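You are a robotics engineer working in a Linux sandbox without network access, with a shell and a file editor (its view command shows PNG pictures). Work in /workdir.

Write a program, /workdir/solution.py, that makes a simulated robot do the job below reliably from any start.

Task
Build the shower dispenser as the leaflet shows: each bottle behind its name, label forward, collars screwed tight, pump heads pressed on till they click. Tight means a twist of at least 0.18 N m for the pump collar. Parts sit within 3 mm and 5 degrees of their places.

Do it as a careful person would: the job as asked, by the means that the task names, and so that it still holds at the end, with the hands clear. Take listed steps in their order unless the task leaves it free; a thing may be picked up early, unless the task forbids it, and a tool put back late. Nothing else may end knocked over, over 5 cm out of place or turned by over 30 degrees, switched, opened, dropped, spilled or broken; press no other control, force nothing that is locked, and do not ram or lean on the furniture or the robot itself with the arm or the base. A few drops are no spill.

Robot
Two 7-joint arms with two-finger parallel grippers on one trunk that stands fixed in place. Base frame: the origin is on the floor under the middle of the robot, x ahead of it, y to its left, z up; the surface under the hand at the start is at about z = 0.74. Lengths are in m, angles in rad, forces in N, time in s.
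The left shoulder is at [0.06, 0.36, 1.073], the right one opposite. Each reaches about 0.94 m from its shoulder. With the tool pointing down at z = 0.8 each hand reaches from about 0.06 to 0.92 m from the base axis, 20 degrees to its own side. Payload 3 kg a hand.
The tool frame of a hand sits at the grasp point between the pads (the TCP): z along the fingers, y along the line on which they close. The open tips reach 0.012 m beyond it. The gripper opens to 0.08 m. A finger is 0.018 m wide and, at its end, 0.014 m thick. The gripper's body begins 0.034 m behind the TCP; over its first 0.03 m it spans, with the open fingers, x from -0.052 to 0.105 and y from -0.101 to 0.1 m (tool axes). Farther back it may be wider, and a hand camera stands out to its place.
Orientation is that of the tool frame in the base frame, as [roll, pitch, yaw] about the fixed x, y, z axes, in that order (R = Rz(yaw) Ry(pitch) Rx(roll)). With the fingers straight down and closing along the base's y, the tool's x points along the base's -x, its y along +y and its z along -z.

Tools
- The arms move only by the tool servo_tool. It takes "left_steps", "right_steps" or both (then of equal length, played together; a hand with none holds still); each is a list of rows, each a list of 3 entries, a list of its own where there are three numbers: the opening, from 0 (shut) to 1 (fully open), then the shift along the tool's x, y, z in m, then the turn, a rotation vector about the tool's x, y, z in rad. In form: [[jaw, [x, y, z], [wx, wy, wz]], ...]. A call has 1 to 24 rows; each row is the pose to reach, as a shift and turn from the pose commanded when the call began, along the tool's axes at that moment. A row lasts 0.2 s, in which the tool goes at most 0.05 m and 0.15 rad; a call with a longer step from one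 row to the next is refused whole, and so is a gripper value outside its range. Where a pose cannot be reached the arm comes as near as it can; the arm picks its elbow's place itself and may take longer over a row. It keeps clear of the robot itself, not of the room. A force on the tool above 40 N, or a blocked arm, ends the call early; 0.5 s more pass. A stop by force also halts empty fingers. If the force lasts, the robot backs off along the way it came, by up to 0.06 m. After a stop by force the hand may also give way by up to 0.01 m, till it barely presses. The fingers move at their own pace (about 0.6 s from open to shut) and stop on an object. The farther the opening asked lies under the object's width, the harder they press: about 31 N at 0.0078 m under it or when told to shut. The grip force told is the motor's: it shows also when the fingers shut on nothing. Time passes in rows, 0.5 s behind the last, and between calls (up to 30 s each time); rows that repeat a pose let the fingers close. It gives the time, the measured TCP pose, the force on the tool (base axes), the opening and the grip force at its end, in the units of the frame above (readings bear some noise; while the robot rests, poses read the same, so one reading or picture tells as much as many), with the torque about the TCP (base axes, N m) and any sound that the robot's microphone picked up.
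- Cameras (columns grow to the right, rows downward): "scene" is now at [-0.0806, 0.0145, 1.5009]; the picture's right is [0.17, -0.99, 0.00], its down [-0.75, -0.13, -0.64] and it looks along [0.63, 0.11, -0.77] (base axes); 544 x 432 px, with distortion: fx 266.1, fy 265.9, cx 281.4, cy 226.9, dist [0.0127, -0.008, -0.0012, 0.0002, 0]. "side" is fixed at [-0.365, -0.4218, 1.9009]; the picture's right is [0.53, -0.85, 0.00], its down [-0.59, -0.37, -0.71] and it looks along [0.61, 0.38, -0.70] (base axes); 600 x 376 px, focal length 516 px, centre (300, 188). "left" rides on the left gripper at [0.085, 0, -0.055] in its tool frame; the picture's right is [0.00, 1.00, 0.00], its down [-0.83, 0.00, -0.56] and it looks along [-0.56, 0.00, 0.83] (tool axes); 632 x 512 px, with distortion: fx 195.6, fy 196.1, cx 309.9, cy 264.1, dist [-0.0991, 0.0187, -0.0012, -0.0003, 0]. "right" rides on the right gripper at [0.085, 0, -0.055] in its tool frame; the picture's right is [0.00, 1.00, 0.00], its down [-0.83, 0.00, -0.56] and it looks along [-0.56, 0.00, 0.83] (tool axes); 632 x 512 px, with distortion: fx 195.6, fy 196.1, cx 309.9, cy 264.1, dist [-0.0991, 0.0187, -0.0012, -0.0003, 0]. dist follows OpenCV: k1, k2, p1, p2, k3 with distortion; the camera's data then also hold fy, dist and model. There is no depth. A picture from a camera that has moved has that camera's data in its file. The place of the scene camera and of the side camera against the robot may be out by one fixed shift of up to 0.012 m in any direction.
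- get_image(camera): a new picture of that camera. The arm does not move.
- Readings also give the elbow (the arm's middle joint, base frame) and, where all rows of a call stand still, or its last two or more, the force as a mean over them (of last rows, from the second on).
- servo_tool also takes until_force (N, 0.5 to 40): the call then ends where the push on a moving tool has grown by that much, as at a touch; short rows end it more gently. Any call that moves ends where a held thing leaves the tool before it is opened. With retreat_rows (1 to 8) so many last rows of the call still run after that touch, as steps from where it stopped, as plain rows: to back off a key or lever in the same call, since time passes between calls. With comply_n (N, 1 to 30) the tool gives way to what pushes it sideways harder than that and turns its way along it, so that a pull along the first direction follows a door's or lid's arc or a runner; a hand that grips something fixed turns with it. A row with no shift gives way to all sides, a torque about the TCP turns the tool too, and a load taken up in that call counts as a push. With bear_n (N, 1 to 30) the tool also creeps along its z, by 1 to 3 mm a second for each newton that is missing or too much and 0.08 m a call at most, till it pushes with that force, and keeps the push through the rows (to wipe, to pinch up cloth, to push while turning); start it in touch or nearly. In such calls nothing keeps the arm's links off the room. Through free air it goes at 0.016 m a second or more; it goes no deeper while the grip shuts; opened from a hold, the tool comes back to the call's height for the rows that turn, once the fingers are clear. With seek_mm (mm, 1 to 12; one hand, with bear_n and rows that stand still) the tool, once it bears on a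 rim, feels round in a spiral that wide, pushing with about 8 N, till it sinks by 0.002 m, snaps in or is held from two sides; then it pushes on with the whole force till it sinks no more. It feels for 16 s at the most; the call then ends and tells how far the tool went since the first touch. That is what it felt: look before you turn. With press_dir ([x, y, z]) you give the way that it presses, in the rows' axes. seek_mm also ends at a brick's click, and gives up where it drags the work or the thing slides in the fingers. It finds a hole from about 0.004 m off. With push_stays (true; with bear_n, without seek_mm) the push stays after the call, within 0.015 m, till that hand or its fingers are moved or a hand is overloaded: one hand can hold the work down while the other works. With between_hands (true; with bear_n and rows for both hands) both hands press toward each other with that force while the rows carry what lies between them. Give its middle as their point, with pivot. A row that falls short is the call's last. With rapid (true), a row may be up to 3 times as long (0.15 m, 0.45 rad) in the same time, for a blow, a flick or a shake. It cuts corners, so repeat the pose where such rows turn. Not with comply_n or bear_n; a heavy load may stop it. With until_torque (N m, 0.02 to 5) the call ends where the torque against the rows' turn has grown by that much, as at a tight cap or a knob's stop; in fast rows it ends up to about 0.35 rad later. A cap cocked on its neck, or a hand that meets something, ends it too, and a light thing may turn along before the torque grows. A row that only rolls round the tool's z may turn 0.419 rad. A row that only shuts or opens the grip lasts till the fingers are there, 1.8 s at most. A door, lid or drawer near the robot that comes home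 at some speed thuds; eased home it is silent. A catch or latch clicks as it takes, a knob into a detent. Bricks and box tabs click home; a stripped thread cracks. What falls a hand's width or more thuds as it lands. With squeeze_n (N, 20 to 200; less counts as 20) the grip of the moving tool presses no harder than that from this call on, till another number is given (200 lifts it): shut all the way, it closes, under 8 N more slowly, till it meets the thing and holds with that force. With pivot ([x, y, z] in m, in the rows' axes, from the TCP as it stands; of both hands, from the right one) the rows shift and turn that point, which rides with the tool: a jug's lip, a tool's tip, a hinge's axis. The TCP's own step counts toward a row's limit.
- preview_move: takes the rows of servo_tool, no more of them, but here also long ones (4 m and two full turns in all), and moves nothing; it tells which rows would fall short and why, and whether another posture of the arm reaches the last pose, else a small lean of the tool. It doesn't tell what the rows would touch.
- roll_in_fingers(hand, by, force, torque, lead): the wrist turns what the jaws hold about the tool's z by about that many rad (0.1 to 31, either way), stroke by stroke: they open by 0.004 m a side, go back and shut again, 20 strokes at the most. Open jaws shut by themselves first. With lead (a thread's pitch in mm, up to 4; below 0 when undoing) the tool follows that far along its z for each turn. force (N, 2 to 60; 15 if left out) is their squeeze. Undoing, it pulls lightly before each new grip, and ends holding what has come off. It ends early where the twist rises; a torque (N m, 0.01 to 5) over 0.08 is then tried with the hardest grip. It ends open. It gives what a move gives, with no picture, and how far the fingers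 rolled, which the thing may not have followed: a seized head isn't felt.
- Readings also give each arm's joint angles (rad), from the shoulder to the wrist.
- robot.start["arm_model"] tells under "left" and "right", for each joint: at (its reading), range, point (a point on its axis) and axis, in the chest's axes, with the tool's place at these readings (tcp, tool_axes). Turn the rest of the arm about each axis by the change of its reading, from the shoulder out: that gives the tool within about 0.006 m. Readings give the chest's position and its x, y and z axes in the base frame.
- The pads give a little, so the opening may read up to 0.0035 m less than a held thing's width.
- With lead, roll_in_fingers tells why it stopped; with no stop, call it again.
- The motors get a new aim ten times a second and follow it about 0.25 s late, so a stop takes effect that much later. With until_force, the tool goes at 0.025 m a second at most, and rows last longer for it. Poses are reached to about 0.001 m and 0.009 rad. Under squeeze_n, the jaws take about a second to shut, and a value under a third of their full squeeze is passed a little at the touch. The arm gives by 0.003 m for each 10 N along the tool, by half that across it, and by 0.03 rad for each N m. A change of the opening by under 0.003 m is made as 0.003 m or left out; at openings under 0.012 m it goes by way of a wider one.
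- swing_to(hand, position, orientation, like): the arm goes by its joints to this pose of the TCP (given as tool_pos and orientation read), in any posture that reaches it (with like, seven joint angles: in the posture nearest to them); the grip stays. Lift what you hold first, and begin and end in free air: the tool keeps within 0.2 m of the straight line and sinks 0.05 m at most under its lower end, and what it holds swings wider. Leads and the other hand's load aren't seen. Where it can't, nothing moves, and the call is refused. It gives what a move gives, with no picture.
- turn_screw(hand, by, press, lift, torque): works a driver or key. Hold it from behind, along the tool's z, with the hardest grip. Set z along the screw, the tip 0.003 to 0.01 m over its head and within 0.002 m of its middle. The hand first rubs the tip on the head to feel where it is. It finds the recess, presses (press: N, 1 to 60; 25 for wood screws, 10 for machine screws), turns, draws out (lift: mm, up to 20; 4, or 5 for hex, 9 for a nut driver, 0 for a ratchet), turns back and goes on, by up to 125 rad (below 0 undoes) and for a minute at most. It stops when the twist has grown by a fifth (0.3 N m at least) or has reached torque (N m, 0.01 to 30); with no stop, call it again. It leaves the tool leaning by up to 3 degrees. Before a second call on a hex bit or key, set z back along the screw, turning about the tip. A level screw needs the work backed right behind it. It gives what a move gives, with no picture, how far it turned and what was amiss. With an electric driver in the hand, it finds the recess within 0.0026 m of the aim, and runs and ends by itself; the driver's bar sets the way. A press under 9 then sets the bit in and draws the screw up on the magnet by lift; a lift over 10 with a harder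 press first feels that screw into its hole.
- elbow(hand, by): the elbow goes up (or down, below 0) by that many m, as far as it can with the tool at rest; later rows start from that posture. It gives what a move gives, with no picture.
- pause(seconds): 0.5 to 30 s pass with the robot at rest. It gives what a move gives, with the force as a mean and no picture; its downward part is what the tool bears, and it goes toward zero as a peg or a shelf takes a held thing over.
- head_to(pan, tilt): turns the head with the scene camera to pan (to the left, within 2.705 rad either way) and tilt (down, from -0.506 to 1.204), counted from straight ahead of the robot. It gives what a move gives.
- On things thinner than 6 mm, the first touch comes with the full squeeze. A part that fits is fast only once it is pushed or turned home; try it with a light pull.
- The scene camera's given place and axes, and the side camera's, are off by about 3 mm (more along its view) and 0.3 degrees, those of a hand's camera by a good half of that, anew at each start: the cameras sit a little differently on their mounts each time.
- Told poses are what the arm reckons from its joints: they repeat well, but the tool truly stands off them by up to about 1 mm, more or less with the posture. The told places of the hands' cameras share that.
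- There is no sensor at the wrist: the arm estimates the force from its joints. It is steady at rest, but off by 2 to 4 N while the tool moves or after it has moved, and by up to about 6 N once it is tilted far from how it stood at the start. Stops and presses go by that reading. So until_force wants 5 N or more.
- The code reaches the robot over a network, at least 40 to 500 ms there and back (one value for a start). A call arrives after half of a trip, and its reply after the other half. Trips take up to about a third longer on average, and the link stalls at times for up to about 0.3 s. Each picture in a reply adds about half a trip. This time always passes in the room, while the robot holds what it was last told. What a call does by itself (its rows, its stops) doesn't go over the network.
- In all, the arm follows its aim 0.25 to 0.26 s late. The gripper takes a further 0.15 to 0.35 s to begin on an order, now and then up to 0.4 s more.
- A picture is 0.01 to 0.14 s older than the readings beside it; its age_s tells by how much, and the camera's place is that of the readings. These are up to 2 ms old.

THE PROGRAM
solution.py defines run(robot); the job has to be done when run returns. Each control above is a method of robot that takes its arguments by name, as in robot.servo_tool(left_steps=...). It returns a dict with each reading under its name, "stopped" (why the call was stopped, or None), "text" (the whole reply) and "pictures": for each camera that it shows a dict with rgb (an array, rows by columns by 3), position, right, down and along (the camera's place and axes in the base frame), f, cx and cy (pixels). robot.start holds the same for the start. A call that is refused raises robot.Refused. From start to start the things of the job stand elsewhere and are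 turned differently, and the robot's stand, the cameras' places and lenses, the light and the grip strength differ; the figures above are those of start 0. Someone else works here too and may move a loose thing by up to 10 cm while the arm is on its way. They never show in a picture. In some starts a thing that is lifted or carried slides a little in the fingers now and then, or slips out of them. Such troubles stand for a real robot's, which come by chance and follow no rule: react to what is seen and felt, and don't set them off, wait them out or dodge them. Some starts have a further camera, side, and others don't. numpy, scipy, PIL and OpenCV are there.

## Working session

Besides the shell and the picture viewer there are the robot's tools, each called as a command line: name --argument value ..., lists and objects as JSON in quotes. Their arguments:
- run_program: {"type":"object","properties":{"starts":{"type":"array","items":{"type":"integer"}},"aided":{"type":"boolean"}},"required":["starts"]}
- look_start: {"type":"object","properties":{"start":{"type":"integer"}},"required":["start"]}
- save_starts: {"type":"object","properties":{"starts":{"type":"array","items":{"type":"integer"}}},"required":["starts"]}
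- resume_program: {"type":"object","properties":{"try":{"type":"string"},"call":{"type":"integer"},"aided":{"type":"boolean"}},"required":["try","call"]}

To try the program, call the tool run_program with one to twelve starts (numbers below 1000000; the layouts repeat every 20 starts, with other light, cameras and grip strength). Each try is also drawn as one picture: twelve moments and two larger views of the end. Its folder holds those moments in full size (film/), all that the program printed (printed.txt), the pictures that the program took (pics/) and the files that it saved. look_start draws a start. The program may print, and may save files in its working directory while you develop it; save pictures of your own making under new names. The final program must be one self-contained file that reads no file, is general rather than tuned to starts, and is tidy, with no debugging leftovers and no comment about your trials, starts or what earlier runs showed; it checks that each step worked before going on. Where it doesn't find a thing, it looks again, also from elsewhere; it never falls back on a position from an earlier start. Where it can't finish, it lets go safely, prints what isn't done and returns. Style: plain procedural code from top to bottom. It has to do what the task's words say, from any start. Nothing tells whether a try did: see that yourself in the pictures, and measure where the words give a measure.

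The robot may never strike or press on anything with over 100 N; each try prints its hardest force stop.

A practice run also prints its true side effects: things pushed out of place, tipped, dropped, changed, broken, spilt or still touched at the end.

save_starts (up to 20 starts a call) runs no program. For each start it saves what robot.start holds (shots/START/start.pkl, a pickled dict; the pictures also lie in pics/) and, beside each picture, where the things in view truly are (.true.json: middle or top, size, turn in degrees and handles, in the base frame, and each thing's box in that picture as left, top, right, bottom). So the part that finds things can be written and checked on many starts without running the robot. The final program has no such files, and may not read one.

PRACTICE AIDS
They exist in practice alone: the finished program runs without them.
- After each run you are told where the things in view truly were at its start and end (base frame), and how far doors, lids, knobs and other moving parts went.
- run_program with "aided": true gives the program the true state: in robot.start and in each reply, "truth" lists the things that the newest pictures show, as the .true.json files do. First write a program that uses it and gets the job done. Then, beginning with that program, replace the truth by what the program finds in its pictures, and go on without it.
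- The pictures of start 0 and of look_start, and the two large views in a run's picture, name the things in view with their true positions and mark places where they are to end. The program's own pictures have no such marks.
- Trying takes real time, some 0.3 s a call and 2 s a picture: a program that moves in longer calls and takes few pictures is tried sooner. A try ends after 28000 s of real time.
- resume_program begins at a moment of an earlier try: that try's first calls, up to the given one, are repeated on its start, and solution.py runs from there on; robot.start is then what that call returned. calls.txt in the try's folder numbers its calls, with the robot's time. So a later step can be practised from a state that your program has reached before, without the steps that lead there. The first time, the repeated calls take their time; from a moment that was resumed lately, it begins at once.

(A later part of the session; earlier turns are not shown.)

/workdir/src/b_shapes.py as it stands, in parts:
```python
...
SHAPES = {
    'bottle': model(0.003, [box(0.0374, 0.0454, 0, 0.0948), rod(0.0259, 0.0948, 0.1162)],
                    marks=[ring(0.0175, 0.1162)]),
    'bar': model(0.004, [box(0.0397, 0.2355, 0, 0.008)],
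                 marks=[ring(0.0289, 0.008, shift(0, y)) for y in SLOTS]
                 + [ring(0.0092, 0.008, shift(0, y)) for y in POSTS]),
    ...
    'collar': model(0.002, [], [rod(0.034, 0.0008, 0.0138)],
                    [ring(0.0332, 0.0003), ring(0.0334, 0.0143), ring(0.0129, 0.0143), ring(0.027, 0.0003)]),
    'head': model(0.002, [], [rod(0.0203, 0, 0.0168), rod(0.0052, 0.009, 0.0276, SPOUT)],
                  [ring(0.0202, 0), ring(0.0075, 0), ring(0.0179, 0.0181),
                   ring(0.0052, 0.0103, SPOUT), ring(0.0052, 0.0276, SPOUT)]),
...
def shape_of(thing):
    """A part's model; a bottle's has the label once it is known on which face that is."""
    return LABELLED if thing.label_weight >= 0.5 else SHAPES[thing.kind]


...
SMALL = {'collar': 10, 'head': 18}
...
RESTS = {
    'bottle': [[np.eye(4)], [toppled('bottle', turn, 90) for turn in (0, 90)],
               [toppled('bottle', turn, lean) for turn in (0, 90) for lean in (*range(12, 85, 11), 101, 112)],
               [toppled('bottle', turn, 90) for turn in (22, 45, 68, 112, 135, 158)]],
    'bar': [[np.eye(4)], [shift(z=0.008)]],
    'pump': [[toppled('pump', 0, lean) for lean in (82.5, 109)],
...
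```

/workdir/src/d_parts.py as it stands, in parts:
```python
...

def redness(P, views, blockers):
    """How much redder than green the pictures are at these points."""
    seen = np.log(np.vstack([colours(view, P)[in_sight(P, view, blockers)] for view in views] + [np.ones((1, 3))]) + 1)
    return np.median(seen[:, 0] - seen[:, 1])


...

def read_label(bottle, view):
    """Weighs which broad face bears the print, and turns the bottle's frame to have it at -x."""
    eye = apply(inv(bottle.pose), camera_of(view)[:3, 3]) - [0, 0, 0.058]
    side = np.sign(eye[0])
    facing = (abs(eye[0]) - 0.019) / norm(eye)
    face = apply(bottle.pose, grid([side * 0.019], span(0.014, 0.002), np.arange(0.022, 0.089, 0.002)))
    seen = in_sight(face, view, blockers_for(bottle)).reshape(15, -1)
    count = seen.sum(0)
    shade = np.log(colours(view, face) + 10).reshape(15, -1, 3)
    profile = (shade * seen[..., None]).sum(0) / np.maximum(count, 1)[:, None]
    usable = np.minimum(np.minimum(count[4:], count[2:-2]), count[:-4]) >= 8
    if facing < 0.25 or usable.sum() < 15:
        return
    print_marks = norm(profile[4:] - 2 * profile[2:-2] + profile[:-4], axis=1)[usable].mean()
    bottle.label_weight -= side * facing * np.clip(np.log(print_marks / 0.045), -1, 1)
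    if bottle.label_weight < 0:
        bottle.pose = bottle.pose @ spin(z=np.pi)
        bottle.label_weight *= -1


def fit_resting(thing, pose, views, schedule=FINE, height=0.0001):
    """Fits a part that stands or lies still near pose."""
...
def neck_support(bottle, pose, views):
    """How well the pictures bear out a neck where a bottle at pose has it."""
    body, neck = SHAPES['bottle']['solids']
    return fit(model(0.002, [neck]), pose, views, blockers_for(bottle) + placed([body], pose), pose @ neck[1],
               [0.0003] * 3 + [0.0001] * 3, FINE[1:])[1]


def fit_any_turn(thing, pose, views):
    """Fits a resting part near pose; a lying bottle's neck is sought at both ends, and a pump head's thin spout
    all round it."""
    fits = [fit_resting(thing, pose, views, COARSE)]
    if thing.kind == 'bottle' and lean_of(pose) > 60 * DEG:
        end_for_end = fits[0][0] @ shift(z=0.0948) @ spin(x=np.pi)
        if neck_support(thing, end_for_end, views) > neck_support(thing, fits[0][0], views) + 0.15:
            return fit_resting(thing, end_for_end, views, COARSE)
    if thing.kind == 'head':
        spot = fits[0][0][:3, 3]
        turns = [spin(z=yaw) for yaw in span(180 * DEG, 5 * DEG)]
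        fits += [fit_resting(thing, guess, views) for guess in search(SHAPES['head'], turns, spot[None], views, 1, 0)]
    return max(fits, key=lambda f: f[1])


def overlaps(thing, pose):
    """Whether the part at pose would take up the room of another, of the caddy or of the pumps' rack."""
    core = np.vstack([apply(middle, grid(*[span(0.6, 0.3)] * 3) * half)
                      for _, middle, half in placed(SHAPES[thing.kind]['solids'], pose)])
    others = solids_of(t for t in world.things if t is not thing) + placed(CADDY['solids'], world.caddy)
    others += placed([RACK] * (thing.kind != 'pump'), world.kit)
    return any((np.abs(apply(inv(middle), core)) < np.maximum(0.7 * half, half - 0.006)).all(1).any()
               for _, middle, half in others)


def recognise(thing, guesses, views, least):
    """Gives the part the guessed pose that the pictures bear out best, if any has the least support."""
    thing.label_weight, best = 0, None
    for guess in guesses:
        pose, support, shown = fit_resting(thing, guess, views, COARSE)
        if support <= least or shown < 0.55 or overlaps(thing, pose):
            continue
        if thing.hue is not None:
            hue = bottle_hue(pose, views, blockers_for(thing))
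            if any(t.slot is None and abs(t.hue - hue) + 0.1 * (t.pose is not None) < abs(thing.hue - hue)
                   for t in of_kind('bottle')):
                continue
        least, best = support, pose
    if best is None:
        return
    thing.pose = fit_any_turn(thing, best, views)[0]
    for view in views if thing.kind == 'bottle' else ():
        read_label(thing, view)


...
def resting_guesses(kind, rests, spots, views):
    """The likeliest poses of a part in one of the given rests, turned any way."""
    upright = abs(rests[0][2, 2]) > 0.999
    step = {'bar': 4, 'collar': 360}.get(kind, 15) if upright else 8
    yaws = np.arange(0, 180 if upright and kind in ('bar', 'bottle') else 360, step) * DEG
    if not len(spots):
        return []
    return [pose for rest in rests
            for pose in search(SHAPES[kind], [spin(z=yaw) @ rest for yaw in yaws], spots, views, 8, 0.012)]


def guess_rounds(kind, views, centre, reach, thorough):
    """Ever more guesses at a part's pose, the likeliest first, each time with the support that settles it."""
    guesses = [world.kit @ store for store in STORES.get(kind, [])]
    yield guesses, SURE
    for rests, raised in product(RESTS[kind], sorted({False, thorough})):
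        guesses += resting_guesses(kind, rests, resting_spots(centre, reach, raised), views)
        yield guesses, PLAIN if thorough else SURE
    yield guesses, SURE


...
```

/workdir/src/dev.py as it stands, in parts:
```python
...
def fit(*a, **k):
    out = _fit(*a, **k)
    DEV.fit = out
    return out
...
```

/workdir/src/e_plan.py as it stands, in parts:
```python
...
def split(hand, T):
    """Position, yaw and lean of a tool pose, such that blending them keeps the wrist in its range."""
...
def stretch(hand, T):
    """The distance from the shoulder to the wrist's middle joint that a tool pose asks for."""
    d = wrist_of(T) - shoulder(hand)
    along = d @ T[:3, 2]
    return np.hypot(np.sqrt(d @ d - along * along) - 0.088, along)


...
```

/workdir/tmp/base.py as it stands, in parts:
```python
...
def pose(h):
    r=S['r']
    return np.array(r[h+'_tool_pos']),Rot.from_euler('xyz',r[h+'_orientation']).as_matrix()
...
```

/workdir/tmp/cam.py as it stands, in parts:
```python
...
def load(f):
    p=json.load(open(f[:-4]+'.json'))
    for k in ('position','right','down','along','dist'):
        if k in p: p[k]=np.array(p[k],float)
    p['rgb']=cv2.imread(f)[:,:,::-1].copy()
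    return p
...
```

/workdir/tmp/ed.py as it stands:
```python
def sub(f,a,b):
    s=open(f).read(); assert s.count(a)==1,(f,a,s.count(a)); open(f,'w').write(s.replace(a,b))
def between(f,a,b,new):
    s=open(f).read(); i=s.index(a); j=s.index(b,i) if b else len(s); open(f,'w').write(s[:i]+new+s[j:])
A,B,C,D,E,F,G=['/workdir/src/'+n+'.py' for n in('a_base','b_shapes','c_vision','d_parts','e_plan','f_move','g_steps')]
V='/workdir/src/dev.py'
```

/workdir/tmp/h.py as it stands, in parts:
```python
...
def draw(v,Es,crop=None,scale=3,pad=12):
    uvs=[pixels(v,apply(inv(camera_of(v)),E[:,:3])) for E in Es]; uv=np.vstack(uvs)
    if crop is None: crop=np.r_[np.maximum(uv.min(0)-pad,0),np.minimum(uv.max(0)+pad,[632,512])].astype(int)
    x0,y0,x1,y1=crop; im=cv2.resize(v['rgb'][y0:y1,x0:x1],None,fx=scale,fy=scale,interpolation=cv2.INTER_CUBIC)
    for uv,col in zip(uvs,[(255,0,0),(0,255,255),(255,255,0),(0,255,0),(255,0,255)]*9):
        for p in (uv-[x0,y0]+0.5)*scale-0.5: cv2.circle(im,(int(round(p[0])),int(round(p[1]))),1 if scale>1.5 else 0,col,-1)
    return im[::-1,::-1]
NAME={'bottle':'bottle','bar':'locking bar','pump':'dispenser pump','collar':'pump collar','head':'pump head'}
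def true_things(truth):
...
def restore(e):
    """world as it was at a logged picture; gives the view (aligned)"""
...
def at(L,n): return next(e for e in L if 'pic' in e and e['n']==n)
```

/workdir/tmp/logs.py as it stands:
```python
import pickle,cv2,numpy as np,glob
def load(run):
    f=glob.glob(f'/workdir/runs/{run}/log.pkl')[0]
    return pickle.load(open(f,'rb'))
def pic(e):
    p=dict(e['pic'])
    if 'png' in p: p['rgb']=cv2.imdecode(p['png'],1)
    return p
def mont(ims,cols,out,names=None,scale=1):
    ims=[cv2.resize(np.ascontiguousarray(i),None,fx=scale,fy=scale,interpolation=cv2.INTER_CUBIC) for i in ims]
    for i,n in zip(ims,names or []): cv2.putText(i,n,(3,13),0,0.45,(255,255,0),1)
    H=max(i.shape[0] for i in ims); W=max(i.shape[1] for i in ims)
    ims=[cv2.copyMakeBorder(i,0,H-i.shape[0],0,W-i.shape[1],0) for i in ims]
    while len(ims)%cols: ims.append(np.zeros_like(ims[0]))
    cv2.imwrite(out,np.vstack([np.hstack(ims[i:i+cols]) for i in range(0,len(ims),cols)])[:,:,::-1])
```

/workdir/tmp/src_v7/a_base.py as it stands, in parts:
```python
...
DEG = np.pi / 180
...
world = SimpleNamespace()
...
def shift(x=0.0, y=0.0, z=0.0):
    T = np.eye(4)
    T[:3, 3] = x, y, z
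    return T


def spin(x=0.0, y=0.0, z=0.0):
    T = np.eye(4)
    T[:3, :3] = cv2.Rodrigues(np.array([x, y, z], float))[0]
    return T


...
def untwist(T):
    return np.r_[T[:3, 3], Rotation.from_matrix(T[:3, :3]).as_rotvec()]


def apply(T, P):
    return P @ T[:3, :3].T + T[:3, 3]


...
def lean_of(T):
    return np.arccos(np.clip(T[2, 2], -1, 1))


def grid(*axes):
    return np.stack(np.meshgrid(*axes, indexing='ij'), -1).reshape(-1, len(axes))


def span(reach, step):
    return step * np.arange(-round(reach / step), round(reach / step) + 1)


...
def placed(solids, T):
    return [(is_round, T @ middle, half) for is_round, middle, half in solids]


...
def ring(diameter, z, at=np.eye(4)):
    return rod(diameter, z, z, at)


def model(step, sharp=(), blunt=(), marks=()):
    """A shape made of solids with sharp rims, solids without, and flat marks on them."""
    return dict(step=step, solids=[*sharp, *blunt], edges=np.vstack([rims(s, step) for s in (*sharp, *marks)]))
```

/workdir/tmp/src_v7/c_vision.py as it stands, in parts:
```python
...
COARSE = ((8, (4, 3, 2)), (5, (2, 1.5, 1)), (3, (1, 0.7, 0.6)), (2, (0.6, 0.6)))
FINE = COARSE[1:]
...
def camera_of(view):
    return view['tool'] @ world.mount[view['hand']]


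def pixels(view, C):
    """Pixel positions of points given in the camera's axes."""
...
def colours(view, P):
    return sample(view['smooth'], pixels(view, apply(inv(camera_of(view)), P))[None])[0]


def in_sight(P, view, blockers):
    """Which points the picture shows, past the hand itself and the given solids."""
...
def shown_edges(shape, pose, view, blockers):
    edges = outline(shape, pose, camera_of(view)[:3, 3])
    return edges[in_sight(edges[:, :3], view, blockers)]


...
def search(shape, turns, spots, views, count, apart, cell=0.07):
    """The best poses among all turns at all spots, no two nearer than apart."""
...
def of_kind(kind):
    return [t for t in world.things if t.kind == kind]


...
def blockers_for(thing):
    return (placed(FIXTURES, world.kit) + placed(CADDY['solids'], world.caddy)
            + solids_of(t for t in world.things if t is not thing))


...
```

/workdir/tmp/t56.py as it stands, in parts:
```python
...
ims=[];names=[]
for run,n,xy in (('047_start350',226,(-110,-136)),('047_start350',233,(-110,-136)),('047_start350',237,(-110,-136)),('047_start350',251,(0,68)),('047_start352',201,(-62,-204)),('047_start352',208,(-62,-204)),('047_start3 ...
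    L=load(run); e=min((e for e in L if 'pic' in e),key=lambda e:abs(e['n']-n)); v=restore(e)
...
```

View /workdir/tmp/m.png

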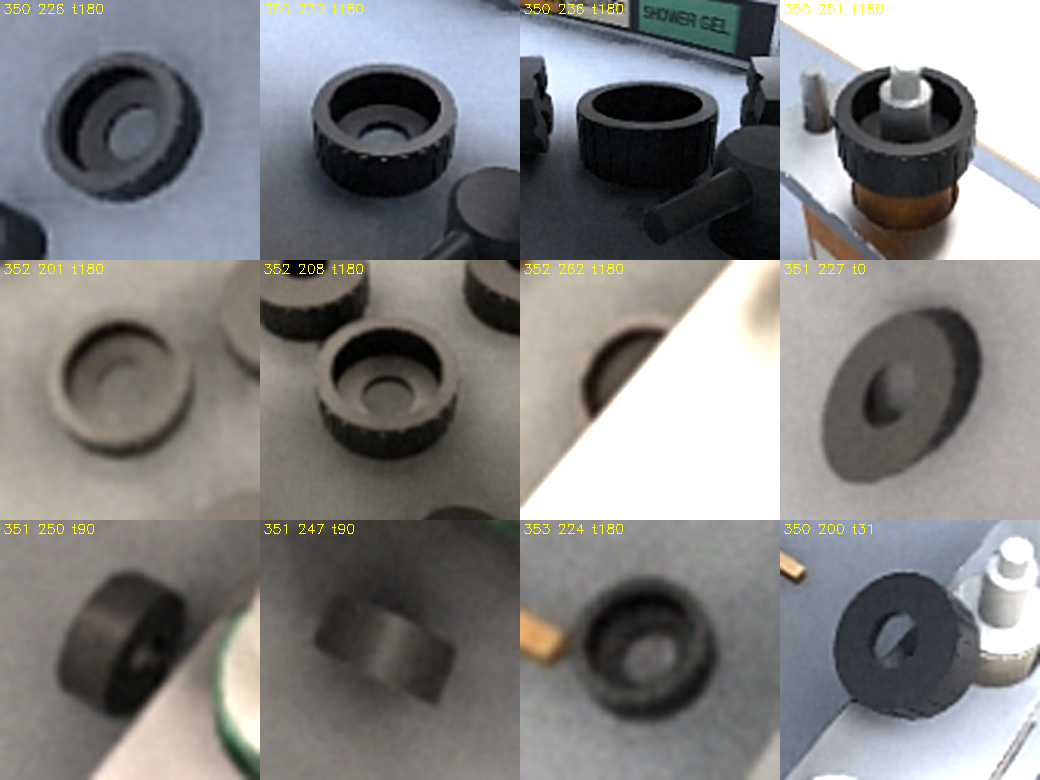

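```bash
cd /workdir; sed -n '/^1521 #792/,$p' runs/047_start351/log.txt | grep -v "caddy (\|stroke\|seat (\|HEARD\|LOSE\|INJECTED\|locate\|picked" | sed "s/'pump collar', //g; s/'pump head', //g; s/array//g" | cut -c1-220 | head -50; cd tmp; cat > t57.py <<'EOF'
from h import *
L=load(sys.argv[1]); a,b=int(sys.argv[2]),int(sys.argv[3]); h=sys.argv[4]
for e in L:
    if 'call' in e and a<=e['n']<=b:
        r=e['r']; T=shift(*r[h+'_tool_pos']); T[:3,:3]=Rotation.from_euler('xyz',r[h+'_orientation']).as_matrix(); s=split(h,T)
        print(e['n'],e['call'][:6],e['kw'] or '',(s[:3]*1000).round(),(s[3:]/DEG).round(),r[h+'_joint angles'],r[h+'_elbow'],'%.3f'%stretch(h,T),(r['stopped'] or '')[:18])
EOF
python3 t57.py 047_start351 848 875 right
```

```text
1521 #792  held change [ 0.1  0.  -0. ] [ 0.  -0.  -0.6] err [-15.9  14.2  16.2] y-173 true tilt 107
1524 #794  lowered dz -2.9 [1.9, -1.9, 0.1]
1538 #804  NOTE round head (-103.1 -193.5 11.2 y49 l96.7) cpu 11 [(([ -8.,  68., 153.]), -88.0, 0), (([ -43., -122.,   10.]), -20.0, 180), (([-108., -202.,   20.]), -124.0, 90)]
1538 #804  NOT YET head (-103.1 -193.5 11.2 y49 l96.7) err [-2.1 12.9 12.5] y83 true tilt 90 cpu 528
1538 #804  == install head 1 (-103.1 -193.5 11.2 y49 l96.7)
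1538 #804  RELAY (-151.5 108.9 10.1 y10 l90.0)
1538 #804  NOTE relay cpu 92
1538 #804  pick right cost 14.7 tilt 85 yaw -175 open 36 (-151.5 108.9 10.1 y10 l90.0)
1574 #808  TROUBLE a part has been moved
1585 #816  NOTE round head (-103.2 -193.5 11.3 y54 l96.3) cpu 17 [(([ -8.,  68., 153.]), -88.0, 0), (([ -43., -122.,   10.]), -20.0, 180), (([-108., -202.,   20.]), -124.0, 90)]
1607 #819  == install head 1 (-103.2 -193.5 11.3 y54 l96.3)
1607 #819  RELAY (-156.9 144.2 10.1 y130 l90.0)
1607 #819  NOTE relay cpu 89
1607 #819  pick right cost 15.0 tilt 110 yaw 5 open 36 (-156.9 144.2 10.1 y130 l90.0)
1643 #823  TROUBLE a part has been moved
1655 #831  NOTE round head (-103.1 -193.7 11.2 y55 l96.5) cpu 10 [(([ -8.,  68., 153.]), -88.0, 0), (([ -43., -122.,   10.]), -20.0, 180), (([-108., -202.,   20.]), -124.0, 90)]
1670 #834  == install head 1 (-103.1 -193.7 11.2 y55 l96.5)
1670 #834  RELAY (-100.5 -142.2 10.1 y-30 l90.0)
1670 #834  NOTE relay cpu 189
1670 #834  pick right cost 1.8 tilt 90 yaw 180 open 36 (-100.5 -142.2 10.1 y-30 l90.0)
1706 #838  hover (-102.2 -193.5 10.1 y48 l99.3) err [-1.3 12.9 11.4] y82 true tilt 90
1720 #848  held change [-6.1  0.2  2.7] [-0.3 -7.2  3.4] err [-4.9  9.5 15.5] y-63 true tilt 92
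1723 #851  held change [ 4.1 -0.5 -8.4] [ -0.8   5.4 -19.5] err [-0.9 17.3 13.3] y165 true tilt 95
1726 #854  held change [ 8.3  2.3 -5.5] [  4.8 -15.7  -3.8] err [ 5.8 19.3  3.4] y-108 true tilt 76
1730 #857  held change [ 4.2  1.8 -4.9] [ 3.2 -8.9  0.8] err [11.1 25.4  7.9] y-90 true tilt 72
1733 #860  TROUBLE the head is not seen in the fingers
1745 #869  NOTE right hand out of reach, approached as far as the arm can row 4 (row 4: joint 6 at its end (1 is at the shoulder); short by 0.015 m and 0.0 rad)
1747 #869  TROUBLE the arm does not reach
1748 #871  NOTE right hand out of reach, approached as far as the arm can row 1 (row 1: joint 6 at its end (1 is at the shoulder); short by 0.031 m and 0.0 rad)
1749 #871  TROUBLE the arm does not reach
1751 #873  NOTE right hand out of reach, approached as far as the arm can row 1 (row 1: joint 6 at its end (1 is at the shoulder); short by 0.031 m and 0.0 rad)
1752 #873  TROUBLE the arm does not reach
1754 #875  NOTE right hand out of reach, approached as far as the arm can row 1 (row 1: joint 6 at its end (1 is at the shoulder); short by 0.029 m and 0.0 rad)
1754 #875  TROUBLE the arm does not reach
1754 #875  END cpu 928Traceback (most recent call last):
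  File "/workdir/tmp/t57.py", line 5, in <module>
    r=e['r']; T=shift(*r[h+'_tool_pos']); T[:3,:3]=Rotation.from_euler('xyz',r[h+'_orientation']).as_matrix(); s=split(h,T)
                       ~^^^^^^^^^^^^^^^
KeyError: 'right_tool_pos'
```

```bash
cd /workdir/tmp; cat > t58.py <<'EOF'
from h import *
ims=[];names=[]
for run,n in (('047_start350',200),('047_start351',227),('047_start351',325),('047_start351',486),('047_start352',262),('047_start353',353),('047_start351',804),('047_start352',216)):
    L=load(run); P=[e for e in L if 'pic' in e]; i=[e['n'] for e in P].index(n)
    views=[restore(e) for e in P[i-1:i+1]]; k=[t.pose is None for t in world.things].index(True); th=world.things[k]; pose=P[i+1]['things'][k]['pose']
    print(run,n,np.round(fit_resting(th,pose,views)[1:],2),[np.round(fit_resting(th,pose,[v],FINE[-1:])[1:],2) for v in views])
    for v in views:
        C=apply(inv(camera_of(v)),apply(pose,np.array([0,0,.008]))); r=int(0.04*196/C[2])
        u=np.clip(pixels(v,C),r,[632-r,512-r]).astype(int)
        ims.append(draw(v,[np.vstack([shown_edges(shape_of(th),pose,v,blockers_for(th)),np.zeros((1,6))])],crop=np.r_[u-r,u+r],scale=120/r)); names.append('%s %d'%(run[-3:],n))
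mont(ims,4,'m.png',names)
EOF
python3 t58.py
```

```text
047_start350 200 [0.91 0.62] [array([0., 0.]), array([0.91, 0.62])]
047_start351 227 [0.88 0.59] [array([0., 0.]), array([0.88, 0.61])]
047_start351 325 [0.41 1.64] [array([0.23, 0.88]), array([0.65, 0.86])]
047_start351 486 [0.6  1.96] [array([0.49, 1.  ]), array([0.71, 0.96])]
047_start352 262 [0.73 0.76] [array([0., 0.]), array([0.73, 0.76])]
047_start353 353 [0.51 0.68] [array([0., 0.]), array([0.55, 0.64])]
047_start351 804 [0.62 2.01] [array([0.65, 1.  ]), array([0.59, 1.  ])]
047_start352 216 [0.5  1.96] [array([0.55, 0.99]), array([0.44, 1.  ])]
```

View /workdir/tmp/m.png

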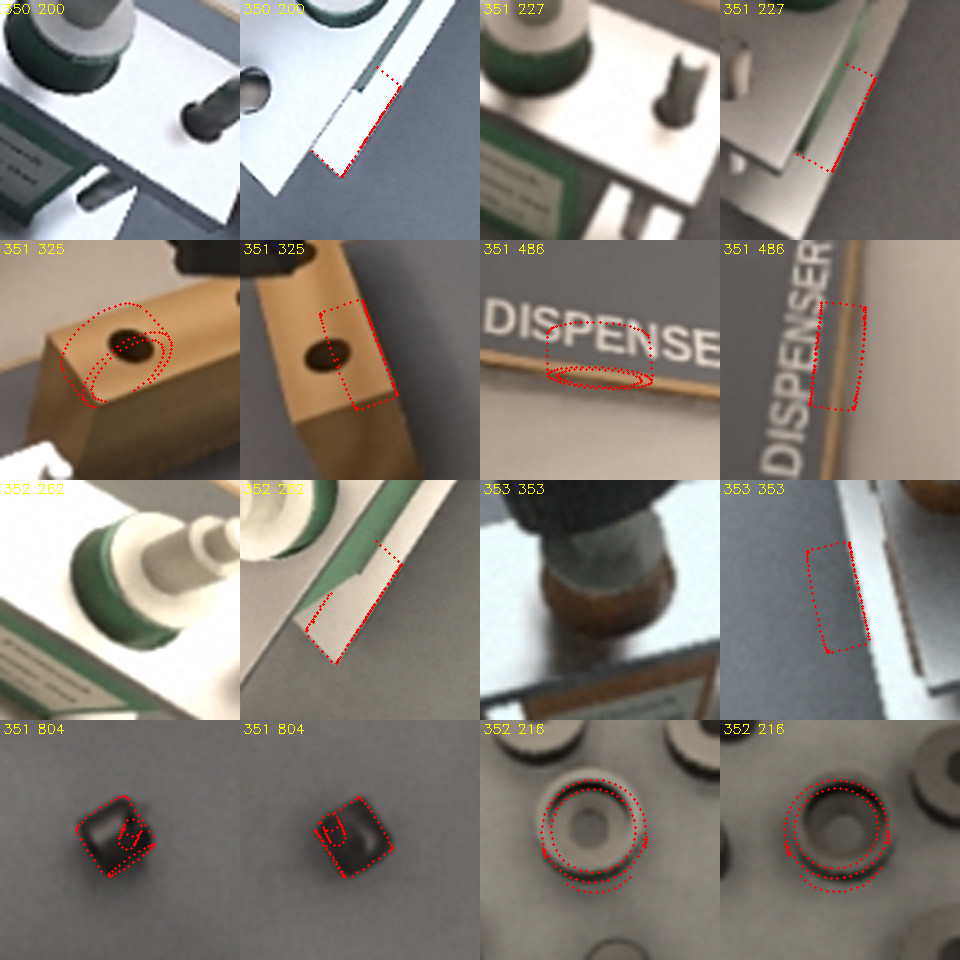

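```bash
cd /workdir/tmp; cat > e64.py <<'EOF'
from ed import *
between(D,"def redness(","def read_label",'''def shades(P, views, blockers):
    """The logarithms of the colours that the pictures show at these points."""
    seen = [colours(view, P)[in_sight(P, view, blockers)] for view in views]
    return np.log(np.vstack(seen + [np.ones((1, 3))]) + 1)


def redness(P, views, blockers):
    """How much redder than green the pictures are at these points."""
    red, green, _ = shades(P, views, blockers).T
    return np.median(red - green)


def board_points():
    return apply(world.kit, grid(np.arange(-0.17, 0.12, 0.02), span(0.32, 0.02), [0]))


def core_points(kind, pose):
    return np.vstack([apply(middle, grid(*[span(0.6, 0.3)] * 3) * half)
                      for _, middle, half in placed(SHAPES[kind]['solids'], pose)])


def bottle_hue(pose, views, blockers):
    """The redness of a bottle beside its label, against that of the grey board."""
    bare = np.vstack([grid(span(0.012, 0.012), [-0.0235, 0.0235], np.arange(0.015, 0.09, 0.015)),
                      grid([-0.0195, 0.0195], span(0.016, 0.008), [0.008, 0.088]),
                      grid([-0.014, 0.014], [-0.018, 0.018], [0.0956])])
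    blockers = blockers + placed(SHAPES['bottle']['solids'], pose)
    return redness(apply(pose, bare), views, blockers) - redness(board_points(), views, blockers)


def colour_fits(thing, pose, views):
    """Whether what is seen at pose can be this part: a bottle of its own hue rather than another's;
    a small part, whose outline on its side is too plain to go by, darker than the board."""
    blockers = blockers_for(thing)
    if thing.hue is not None:
        hue = bottle_hue(pose, views, blockers)
        return not any(t.slot is None and abs(t.hue - hue) + 0.1 * (t.pose is not None) < abs(thing.hue - hue)
                       for t in of_kind('bottle'))
    if thing.kind in SMALL and abs(pose[2, 2]) < 0.5:
        own, board = (np.median(shades(P, views, blockers)) for P in (core_points(thing.kind, pose), board_points()))
        return own < board - 0.3
    return True


''')
between(D,"def fit_any_turn","def overlaps",'''def rest_turns(kind, rest):
    """A rest turned about the upright, in steps, all the ways in which it looks different."""
    level = abs(rest[2, 2]) > 0.999
    step = {'bar': 4, 'collar': 360}.get(kind, 15) if level else 8
    return [spin(z=yaw * DEG) @ rest for yaw in range(0, 180 if level and kind in ('bar', 'bottle') else 360, step)]


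def other_rests(kind, pose, views):
    """Guesses at how else a small part may rest on the spot where it seems to have this pose."""
    shape = SHAPES[kind]
    spot = np.r_[(pose @ shape['solids'][0][1])[:2, 3], apply(pose, shape['edges'][:, :3])[:, 2].min()]
    spots = spot + grid(span(0.002, 0.001), span(0.002, 0.001), [0])
    for rest in sum(RESTS[kind], []):
        turns = rest_turns(kind, rest)
        for first in range(0, len(turns), 12):
            yield from search(shape, turns[first:first + 12], spots, views, 1, 0)


def fit_any_turn(thing, pose, views):
    """Fits a resting part near pose. A lying bottle's neck is sought at both ends; a small part may be
    any way up, with its spout to any side."""
    fits = [fit_resting(thing, pose, views, COARSE)]
    if thing.kind == 'bottle' and lean_of(pose) > 60 * DEG:
        end_for_end = fits[0][0] @ shift(z=0.0948) @ spin(x=np.pi)
        if neck_support(thing, end_for_end, views) > neck_support(thing, fits[0][0], views) + 0.15:
            return fit_resting(thing, end_for_end, views, COARSE)
    if thing.kind in SMALL:
        fits += [fit_resting(thing, guess, views) for guess in other_rests(thing.kind, fits[0][0], views)]
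    world.fits = fits
    return max(fits, key=lambda f: f[1] + 0.03 * f[0][:3, 2] @ pose[:3, 2])


''')
sub(D,"""    core = np.vstack([apply(middle, grid(*[span(0.6, 0.3)] * 3) * half)
                      for _, middle, half in placed(SHAPES[thing.kind]['solids'], pose)])
""","""    core = core_points(thing.kind, pose)
""")
between(D,"        if support <= least or shown < 0.55","    if best is None",'''        if support > least and shown > 0.55 and not overlaps(thing, pose) and colour_fits(thing, pose, views):
            least, best = support, pose
''')
between(D,"    upright = abs(rests[0][2, 2]) > 0.999","def guess_rounds",'''    if not len(spots):
        return []
    return [pose for rest in rests for pose in search(SHAPES[kind], rest_turns(kind, rest), spots, views, 8, 0.012)]


''')
EOF
python3 e64.py; ls ../runs/*/log.pkl | sed 's/.*runs.//; s/_.*//' | uniq -c | tr '\n' ' '; cat > t59.py <<'EOF'
"""hover / seated views of small parts: does fit_any_turn get the rest right"""
from h import *
import h
rows=[]
for d in sorted(sum([glob.glob('/workdir/runs/'+p+'/log.pkl') for p in sys.argv[1].split(',')],[])):
    run=d.split('/')[-2]; L=load(run); P=[e for e in L if 'pic' in e]
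    for e in P:
        if not (e['tag'].startswith(('pick/look','_pick/look','press_home/look')) or 'pick/look' in e['tag']): continue
        c=[t for t in e['things'] if t['pose'] is not None]
        k=min(range(len(e['things'])),key=lambda k:9 if e['things'][k]['pose'] is None else norm(e['things'][k]['pose'][:3,3]+[0,0,.06]-e['T'][:3,3]))
        if e['things'][k]['kind'] not in SMALL or norm((e['things'][k]['pose']-e['T'])[:2,3])>.03: continue
        v=restore(e); th=world.things[k]; t0=time.time()
        p,s,_=fit_any_turn(th,th.pose,[v])
        by=[max([f[1] for f in world.fits if round(lean_of(f[0])/DEG/90)==j],default=0) for j in range(3)]
        tr=min((t for t in e['truth'] if NAME[th.kind] in t['name']),key=lambda t:norm(t['centre']-p[:3,3]))['tilt'] if e['truth'] else 0
        j=round(tr/90); margin=by[j]-max(b for i,b in enumerate(by) if i!=j)
        ch=untwist(inv(th.pose)@p)
        dark=[np.median(shades(Q,[v],blockers_for(th))) for Q in (core_points(th.kind,p),board_points())]
        rows.append((th.kind,e['tag'][:5],j,margin,dark[0]-dark[1]))
        if margin<.05 or j or norm(ch[3:])>5*DEG: print(run,e['n'],e['tag'][:5],th.kind,'true',tr,'got %.0f'%(lean_of(p)/DEG),np.round(by,2),'chg %.1f %.0f'%(norm(ch[:3])*1000,norm(ch[3:])/DEG),'dark %.2f'%(dark[0]-dark[1]),'%.1fs'%(time.time()-t0),flush=True)
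for key in sorted({r[:3] for r in rows}):
    m=np.array([r[3:] for r in rows if r[:3]==key]); print(key,len(m),np.percentile(m[:,0],[0,10,50]),np.percentile(m[:,1],[50,90,100]))
EOF
(python3 t59.py '046_start101*' > o1.txt 2>&1 &) ; python3 t59.py '047_*' | awk 'NR%2==1 || !/true 180 got 180/' | tail -50; sleep 45; cat o1.txt
```

```text
      8 011       6 012       2 013       2 014       1 015       1 016       1 017       4 018       4 019       6 020       1 021       6 022       9 023       1 024       1 025       1 026      10 027       4 028      12 035       8 037       6 038       8 039       6 040       1 041       6 042       7 043       8 045      12 046       4 047 
```

```bash
cd /workdir/tmp; python3 -c "
from h import *
import collections
print(collections.Counter(e['tag'] for e in load('046_start1011') if 'pic' in e))"
```

```text
Counter({'line_up/look': 26, 'install/look': 16, 'outer/look': 13, 'bring/pick': 13, 'survey/views_from': 6, 'screw/look': 6, 'outer/find_work_place': 2, 'make_sure_of_label/look': 1})
```

```bash
cd /workdir/tmp; sed -i "s#if not (e\['tag'\].startswith.*#if e['tag'] not in ('outer/look','install/look'): continue#" t59.py; (python3 t59.py '046_start101*' > o1.txt 2>&1 &) ; python3 t59.py '047_*' | awk 'NR%3==1 || !/true 180 got 180/' | tail -50; sleep 100; cat o1.txt
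```

```text
047_start352 561 insta collar true 180 got 0 [0.84 0.34 0.78] chg 0.4 0 dark -1.03 0.1s
047_start352 564 outer collar true 180 got 0 [0.87 0.32 0.79] chg 0.1 0 dark -1.01 0.1s
047_start352 582 insta collar true 180 got 0 [0.81 0.34 0.77] chg 0.3 100 dark -0.67 0.1s
047_start352 585 outer collar true 180 got 0 [0.82 0.32 0.8 ] chg 0.6 100 dark -1.08 0.1s
047_start352 603 insta collar true 180 got 0 [0.84 0.34 0.78] chg 0.5 0 dark -0.92 0.1s
047_start352 606 outer collar true 180 got 0 [0.82 0.31 0.78] chg 0.1 0 dark -0.91 0.1s
047_start352 636 insta collar true 180 got 0 [0.76 0.39 0.75] chg 0.3 114 dark -0.67 0.1s
047_start352 639 outer collar true 180 got 0 [0.8  0.32 0.79] chg 0.1 0 dark -1.23 0.1s
047_start352 657 insta collar true 180 got 0 [0.84 0.43 0.79] chg 0.4 130 dark -0.63 0.1s
047_start352 660 outer collar true 180 got 0 [0.82 0.33 0.77] chg 0.1 0 dark -0.90 0.1s
047_start352 678 insta collar true 180 got 0 [0.82 0.34 0.77] chg 0.4 130 dark -0.64 0.1s
047_start352 683 outer collar true 180 got 0 [0.75 0.37 0.71] chg 0.9 0 dark -1.10 0.1s
047_start352 701 insta collar true 180 got 0 [0.75 0.34 0.7 ] chg 0.4 130 dark -1.08 0.1s
047_start352 706 outer collar true 180 got 0 [0.83 0.33 0.8 ] chg 1.1 130 dark -1.09 0.1s
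047_start352 724 insta collar true 180 got 0 [0.85 0.38 0.79] chg 0.6 140 dark -0.78 0.1s
047_start353 251 insta collar true 180 got 0 [0.8  0.38 0.72] chg 0.5 35 dark -0.86 0.1s
047_start353 254 outer collar true 180 got 0 [0.8  0.36 0.75] chg 0.1 0 dark -1.17 0.1s
047_start353 272 insta collar true 180 got 0 [0.78 0.36 0.72] chg 0.2 35 dark -1.14 0.1s
047_start353 275 outer collar true 180 got 0 [0.79 0.34 0.72] chg 0.1 0 dark -1.06 0.1s
047_start353 293 insta collar true 180 got 0 [0.77 0.39 0.74] chg 0.5 35 dark -0.88 0.1s
047_start353 296 outer collar true 180 got 0 [0.77 0.35 0.76] chg 0.2 0 dark -1.19 0.1s
047_start353 346 outer collar true 145 got 0 [0.34 0.29 0.33] chg 3.0 1 dark -1.54 0.1s
047_start353 408 outer collar true 0 got 0 [0.81 0.32 0.53] chg 0.8 20 dark -0.55 0.1s
047_start353 426 insta collar true 0 got 0 [0.81 0.33 0.51] chg 0.5 20 dark -0.56 0.1s
047_start353 450 outer collar true 0 got 0 [0.79 0.39 0.51] chg 0.4 20 dark -0.82 0.1s
047_start353 468 insta collar true 0 got 0 [0.77 0.33 0.49] chg 0.5 25 dark -0.72 0.1s
047_start353 471 outer collar true 0 got 0 [0.74 0.4  0.48] chg 0.5 25 dark -0.95 0.1s
047_start353 489 insta collar true 0 got 0 [0.75 0.34 0.51] chg 0.4 25 dark -0.93 0.1s
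047_start353 513 outer collar true 0 got 0 [0.75 0.33 0.49] chg 0.6 40 dark -0.93 0.1s
047_start353 531 insta collar true 0 got 0 [0.77 0.38 0.5 ] chg 1.0 40 dark -0.97 0.1s
047_start353 552 insta collar true 0 got 0 [0.77 0.34 0.51] chg 0.2 55 dark -0.72 0.1s
047_start353 555 outer collar true 0 got 0 [0.74 0.37 0.49] chg 0.5 55 dark -0.96 0.1s
047_start353 576 outer collar true 0 got 0 [0.8  0.34 0.54] chg 0.5 65 dark -0.84 0.1s
047_start353 594 insta collar true 0 got 0 [0.76 0.38 0.5 ] chg 1.9 65 dark -0.85 0.1s
047_start353 615 insta collar true 0 got 0 [0.75 0.35 0.49] chg 0.5 80 dark -0.72 0.1s
047_start353 618 outer collar true 0 got 0 [0.74 0.35 0.49] chg 0.4 80 dark -0.94 0.1s
047_start353 639 outer collar true 0 got 0 [0.8  0.33 0.51] chg 0.5 90 dark -0.83 0.1s
047_start353 660 outer collar true 0 got 0 [0.76 0.35 0.51] chg 0.4 95 dark -0.95 0.1s
047_start353 678 insta collar true 0 got 0 [0.77 0.33 0.5 ] chg 0.3 95 dark -0.95 0.1s
047_start353 681 outer collar true 0 got 0 [0.72 0.33 0.47] chg 0.4 95 dark -0.99 0.1s
047_start353 702 outer collar true 0 got 0 [0.73 0.34 0.48] chg 0.6 110 dark -0.95 0.1s
('collar', 'insta', 0) 19 [-0.02  0.14  0.27] [-0.75 -0.47 -0.35]
('collar', 'insta', 2) 31 [-0.09 -0.07 -0.05] [-0.84 -0.63 -0.55]
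('collar', 'outer', 0) 32 [0.24 0.25 0.28] [-0.85 -0.55 -0.3 ]
('collar', 'outer', 1) 5 [0.29 0.3  0.43] [-1.3  -0.01  0.29]
('collar', 'outer', 2) 36 [-0.08 -0.06 -0.05] [-1.08 -0.82 -0.75]
('head', 'insta', 0) 2 [0.16 0.17 0.24] [-0.95 -0.93 -0.93]
('head', 'outer', 0) 4 [0.11 0.12 0.17] [-0.95 -0.77 -0.72]
('head', 'outer', 1) 4 [0.16 0.18 0.22] [-1.16 -0.78 -0.61]
('head', 'outer', 2) 1 [0.2 0.2 0.2] [-1.26 -1.26 -1.26]
046_start1010 319 insta collar true 0 got 0 [0.49 0.29 0.53] chg 2.6 1 dark -0.75 0.1s
046_start1010 388 insta collar true 0 got 0 [0.58 0.31 0.54] chg 2.1 0 dark -0.68 0.1s
046_start1010 518 insta head true 0 got 0 [0.7  0.54 0.58] chg 0.9 124 dark 0.03 0.2s
046_start1010 527 insta head true 0 got 0 [0.72 0.52 0.5 ] chg 0.4 116 dark -1.25 0.2s
046_start1011 206 insta collar true 0 got 0 [0.21 0.21 0.16] chg 2.3 15 dark -0.36 0.1s
046_start1011 348 insta collar true 0 got 0 [0.49 0.25 0.49] chg 1.5 0 dark -0.68 0.1s
046_start1011 458 insta head true 0 got 0 [0.66 0.44 0.48] chg 0.6 83 dark 0.29 0.2s
046_start1011 465 insta head true 0 got 0 [0.68 0.43 0.46] chg 0.3 83 dark -0.90 0.2s
046_start1011 488 insta head true 0 got 0 [0.61 0.48 0.4 ] chg 1.4 133 dark 0.08 0.2s
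046_start1011 495 insta head true 0 got 0 [0.74 0.44 0.47] chg 0.3 113 dark -0.94 0.2s
046_start1012 203 insta collar true 0 got 0 [0.59 0.33 0.57] chg 1.4 1 dark -0.57 0.1s
046_start1012 278 insta collar true 0 got 0 [0.58 0.36 0.56] chg 1.9 0 dark -0.48 0.1s
046_start1012 341 insta collar true 0 got 0 [0.73 0.48 0.58] chg 0.6 15 dark -0.49 0.1s
046_start1013 187 outer collar true 0 got 0 [0.92 0.5  0.61] chg 0.6 8 dark -0.83 0.1s
046_start1013 294 insta collar true 0 got 0 [0.8  0.4  0.61] chg 1.7 10 dark -0.70 0.1s
046_start1014 203 insta collar true 0 got 0 [0.56 0.28 0.54] chg 1.5 1 dark -0.69 0.1s
046_start1014 342 insta collar true 0 got 0 [0.54 0.27 0.52] chg 2.2 1 dark -0.63 0.1s
046_start1015 342 insta collar true 0 got 180 [0.52 0.24 0.58] chg 13.1 180 dark -0.64 0.1s
046_start1016 230 insta collar true 0 got 180 [0.41 0.22 0.57] chg 11.8 180 dark -0.60 0.1s
046_start1016 325 insta collar true 0 got 0 [0.56 0.27 0.55] chg 1.4 0 dark -0.28 0.1s
046_start1016 498 insta collar true 0 got 180 [0.46 0.22 0.53] chg 12.7 180 dark -0.54 0.1s
046_start1016 654 insta head true 0 got 0 [0.69 0.47 0.46] chg 0.2 85 dark -0.94 0.3s
046_start1018 203 insta collar true 0 got 0 [0.56 0.32 0.56] chg 2.2 0 dark -0.78 0.1s
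046_start1018 448 insta head true 0 got 0 [0.6  0.46 0.45] chg 0.6 121 dark 0.07 0.2s
046_start1018 509 insta head true 0 got 1 [0.49 0.41 0.5 ] chg 4.3 2 dark -1.08 0.2s
046_start1019 311 outer collar true 0 got 90 [0.06 0.12 0.05] chg 20.5 143 dark -0.03 0.1s
046_start1019 344 insta collar true 0 got 0 [0.52 0.28 0.54] chg 2.9 0 dark -0.21 0.1s
046_start1019 466 insta collar true 0 got 0 [0.36 0.23 0.32] chg 5.6 50 dark -0.08 0.1s
('collar', 'insta', 0) 30 [-0.16 -0.04  0.05] [-0.61 -0.36 -0.08]
('collar', 'outer', 0) 31 [-0.07  0.25  0.27] [-0.69 -0.36 -0.03]
('head', 'insta', 0) 58 [-0.01  0.12  0.21] [-0.97 -0.8   0.29]
('head', 'outer', 0) 30 [0.12 0.16 0.24] [-1.05 -0.84 -0.66]
```

```bash
cd /workdir/tmp; cat > t60.py <<'EOF'
from h import *
for run,n in (('047_start350',233),('047_start350',236),('047_start352',208),('047_start353',233),('047_start352',286)):
    L=load(run); e=min((e for e in L if 'pic' in e),key=lambda e:abs(e['n']-n)); v=restore(e)
    th=min(of_kind('collar'),key=lambda t:norm((t.pose-e['T'])[:2,3]))
    p,s,_=fit_any_turn(th,th.pose,[v])
    by=[max([f for f in world.fits if round(lean_of(f[0])/DEG/90)==j],key=lambda f:f[1]) for j in range(3)]
    p=by[2][0]
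    print(run,e['n'],np.round([b[1] for b in by],2),[round(float(fit(model(.002,marks=[ring(d,.0003)]),p,[v],[],p,[1e-5]*6,FINE[-1:])[1]),2) for d in np.arange(.025,.0291,.0005)])
L=load('047_start351'); e=at(L,774); v=restore(e); th=min(of_kind('head'),key=lambda t:norm((t.pose-e['T'])[:2,3])); p,s,_=fit_any_turn(th,th.pose,[v])
print(s,[round(float(fit(model(.001,marks=[ring(d,0)]),p,[v],[],p,[1e-5]*6,FINE[-1:])[1]),2) for d in np.arange(.006,.0091,.0005)])
EOF
python3 t60.py
```

```text
047_start350 233 [0.78 0.41 0.81] [0.41, 0.69, 0.86, 0.87, 0.69, 0.44, 0.24, 0.12, 0.06]
047_start350 236 [0.74 0.27 0.76] [0.4, 0.63, 0.8, 0.81, 0.65, 0.44, 0.31, 0.22, 0.18]
047_start352 208 [0.61 0.31 0.64] [0.39, 0.61, 0.76, 0.73, 0.55, 0.31, 0.14, 0.05, 0.02]
047_start353 233 [0.64 0.36 0.7 ] [0.38, 0.63, 0.8, 0.81, 0.65, 0.4, 0.2, 0.08, 0.04]
047_start352 286 [0.66 0.34 0.71] [0.54, 0.77, 0.91, 0.84, 0.61, 0.36, 0.19, 0.09, 0.04]
0.6133938559461072 [0.48, 0.69, 0.79, 0.75, 0.56, 0.35, 0.17]
```

```bash
cd /workdir/tmp; sed -i 's/ring(0.027, 0.0003)/ring(0.0262, 0.0003)/; s/ring(0.0075, 0)/ring(0.0072, 0)/' ../src/b_shapes.py; (python3 t59.py '047_*' | grep "^(" > o1.txt 2>&1 &) ; python3 t40.py '047_*' | sed 's/array//g' | cut -c1-170; cat o1.txt
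```

```text
047_start350 197 collar NOT FOUND 8s [(([-13., -22., 124.]), -72.0, 31)]
047_start350 222 collar [-110. -136.    7.] yaw -180 lean 179 sup 0.74 shown 1.84 lab 0.0 0s [(([-13., -22., 124.]), -72.0, 31), (([-110., -136.,    7.]), 64.0, 180)]
047_start350 478 collar NOT FOUND 7s [(([-13., -22., 124.]), -72.0, 31), (([  5.,  68., 146.]), 109.0, 149)]
047_start350 503 collar [ -47. -160.   16.] yaw -133 lean 90 sup 0.77 shown 2.00 lab 0.0 4s [(([-13., -22., 124.]), -72.0, 31), (([  5.,  68., 146.]), 109.0, 149), (([ -4
047_start351 201 collar [ -24. -155.    7.] yaw -0 lean 0 sup 0.68 shown 2.00 lab 0.0 0s [(([ -24., -156.,    8.]), -89.0, 0)]
047_start351 224 collar NOT FOUND 7s [(([ -76., -267.,    8.]), -52.0, 0)]
047_start351 247 collar [-73. -67.  16.] yaw 8 lean 90 sup 0.72 shown 2.33 lab 0.0 4s [(([ -76., -267.,    8.]), -52.0, 0), (([-73., -67.,  18.]), -83.0, 90)]
047_start351 321 collar NOT FOUND 7s [(([ -76., -267.,    8.]), -53.0, 0)]
047_start351 339 collar [ -76. -267.    7.] yaw -0 lean 0 sup 0.80 shown 1.84 lab 0.0 0s [(([ -76., -267.,    8.]), -53.0, 0)]
047_start351 455 collar [-146.  249.   16.] yaw 79 lean 90 sup 0.68 shown 1.95 lab 0.0 4s [(([-145.,  249.,   18.]), 169.0, 90)]
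047_start351 483 collar NOT FOUND 4s [(([-149.,  303.,   18.]), -90.0, 90)]
047_start351 503 collar [-150.  304.   16.] yaw 5 lean 90 sup 0.72 shown 1.99 lab 0.0 3s [(([-149.,  303.,   18.]), -90.0, 90)]
047_start351 547 collar [ 27. 250.   7.] yaw -0 lean 0 sup 0.72 shown 2.00 lab 0.0 0s [(([ 28., 250.,   8.]), -129.0, 0)]
047_start351 640 head [ -46. -121.   10.] yaw -107 lean 178 sup 0.66 shown 2.01 lab 0.0 4s [(([ -43., -122.,   10.]), -20.0, 180)]
047_start351 664 head [-154.  -93.   10.] yaw 3 lean 91 sup 0.76 shown 2.05 lab 0.0 12s [(([-154.,  -93.,    9.]), -177.0, 90)]
047_start351 686 head [ -91. -327.    9.] yaw 140 lean 179 sup 0.67 shown 1.97 lab 0.0 3s [(([ -90., -328.,   10.]), -129.0, 180)]
047_start351 729 head [-160. -101.    8.] yaw 10 lean 0 sup 0.60 shown 2.03 lab 0.0 1s [(([-159., -103.,   10.]), -81.0, 0)]
047_start351 801 head [-108. -200.   18.] yaw 49 lean 97 sup 0.62 shown 2.01 lab 0.0 10s [(([-108., -202.,   20.]), -124.0, 90)]
047_start351 813 head [-108. -201.   18.] yaw 54 lean 96 sup 0.56 shown 2.02 lab 0.0 15s [(([-108., -202.,   20.]), -124.0, 90)]
047_start351 828 head [-108. -201.   18.] yaw 55 lean 96 sup 0.56 shown 2.01 lab 0.0 10s [(([-108., -202.,   20.]), -124.0, 90)]
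047_start352 198 collar [ -59. -207.    7.] yaw 0 lean 0 sup 0.45 shown 1.95 lab 0.0 6s [(([ -62., -204.,    7.]), -144.0, 180)]
047_start352 213 collar [ -64. -206.    3.] yaw -180 lean 178 sup 0.52 shown 1.94 lab 0.0 6s [(([ -62., -204.,    7.]), -144.0, 180)]
047_start352 236 collar [   6. -224.    7.] yaw 0 lean 0 sup 0.68 shown 2.13 lab 0.0 0s [(([   6., -224.,    7.]), -95.0, 0)]
047_start352 259 collar [-62. -36.   8.] yaw -180 lean 179 sup 0.66 shown 1.21 lab 0.0 8s [(([-62., -36.,   7.]), -19.0, 180)]
047_start352 276 collar [-62. -37.   7.] yaw 0 lean 0 sup 0.58 shown 1.99 lab 0.0 0s [(([-62., -36.,   7.]), -19.0, 180), (([ -62., -204.,    7.]), -144.0, 180)]
047_start353 198 collar [  19. -281.    8.] yaw 0 lean 0 sup 0.72 shown 2.15 lab 0.0 0s [(([  19., -280.,    7.]), 163.0, 180)]
047_start353 221 collar [-94. -25.   8.] yaw 0 lean 0 sup 0.57 shown 1.85 lab 0.0 0s [(([-95., -24.,   7.]), 112.0, 180)]
047_start353 350 collar NOT FOUND 7s [(([  4.,  71., 146.]), 80.0, 145)]
047_start353 375 collar [ -26. -188.    8.] yaw 0 lean 0 sup 0.72 shown 2.00 lab 0.0 0s [(([  4.,  71., 146.]), 80.0, 145), (([ -26., -187.,    7.]), -86.0, 0)]
('collar', 'insta', 0) 19 [-0.02  0.14  0.26] [-0.75 -0.47 -0.35]
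('collar', 'insta', 2) 31 [0.01 0.01 0.04] [-0.84 -0.63 -0.55]
('collar', 'outer', 0) 32 [0.24 0.24 0.27] [-0.85 -0.55 -0.3 ]
('collar', 'outer', 1) 5 [0.3  0.32 0.43] [-1.3  -0.02  0.28]
('collar', 'outer', 2) 36 [-0.05  0.01  0.04] [-1.08 -0.82 -0.75]
('head', 'insta', 0) 2 [0.15 0.17 0.24] [-0.95 -0.93 -0.93]
('head', 'outer', 0) 4 [0.11 0.12 0.16] [-0.95 -0.77 -0.72]
('head', 'outer', 1) 4 [0.16 0.18 0.22] [-1.16 -0.77 -0.61]
('head', 'outer', 2) 1 [0.21 0.21 0.21] [-1.26 -1.26 -1.26]
```

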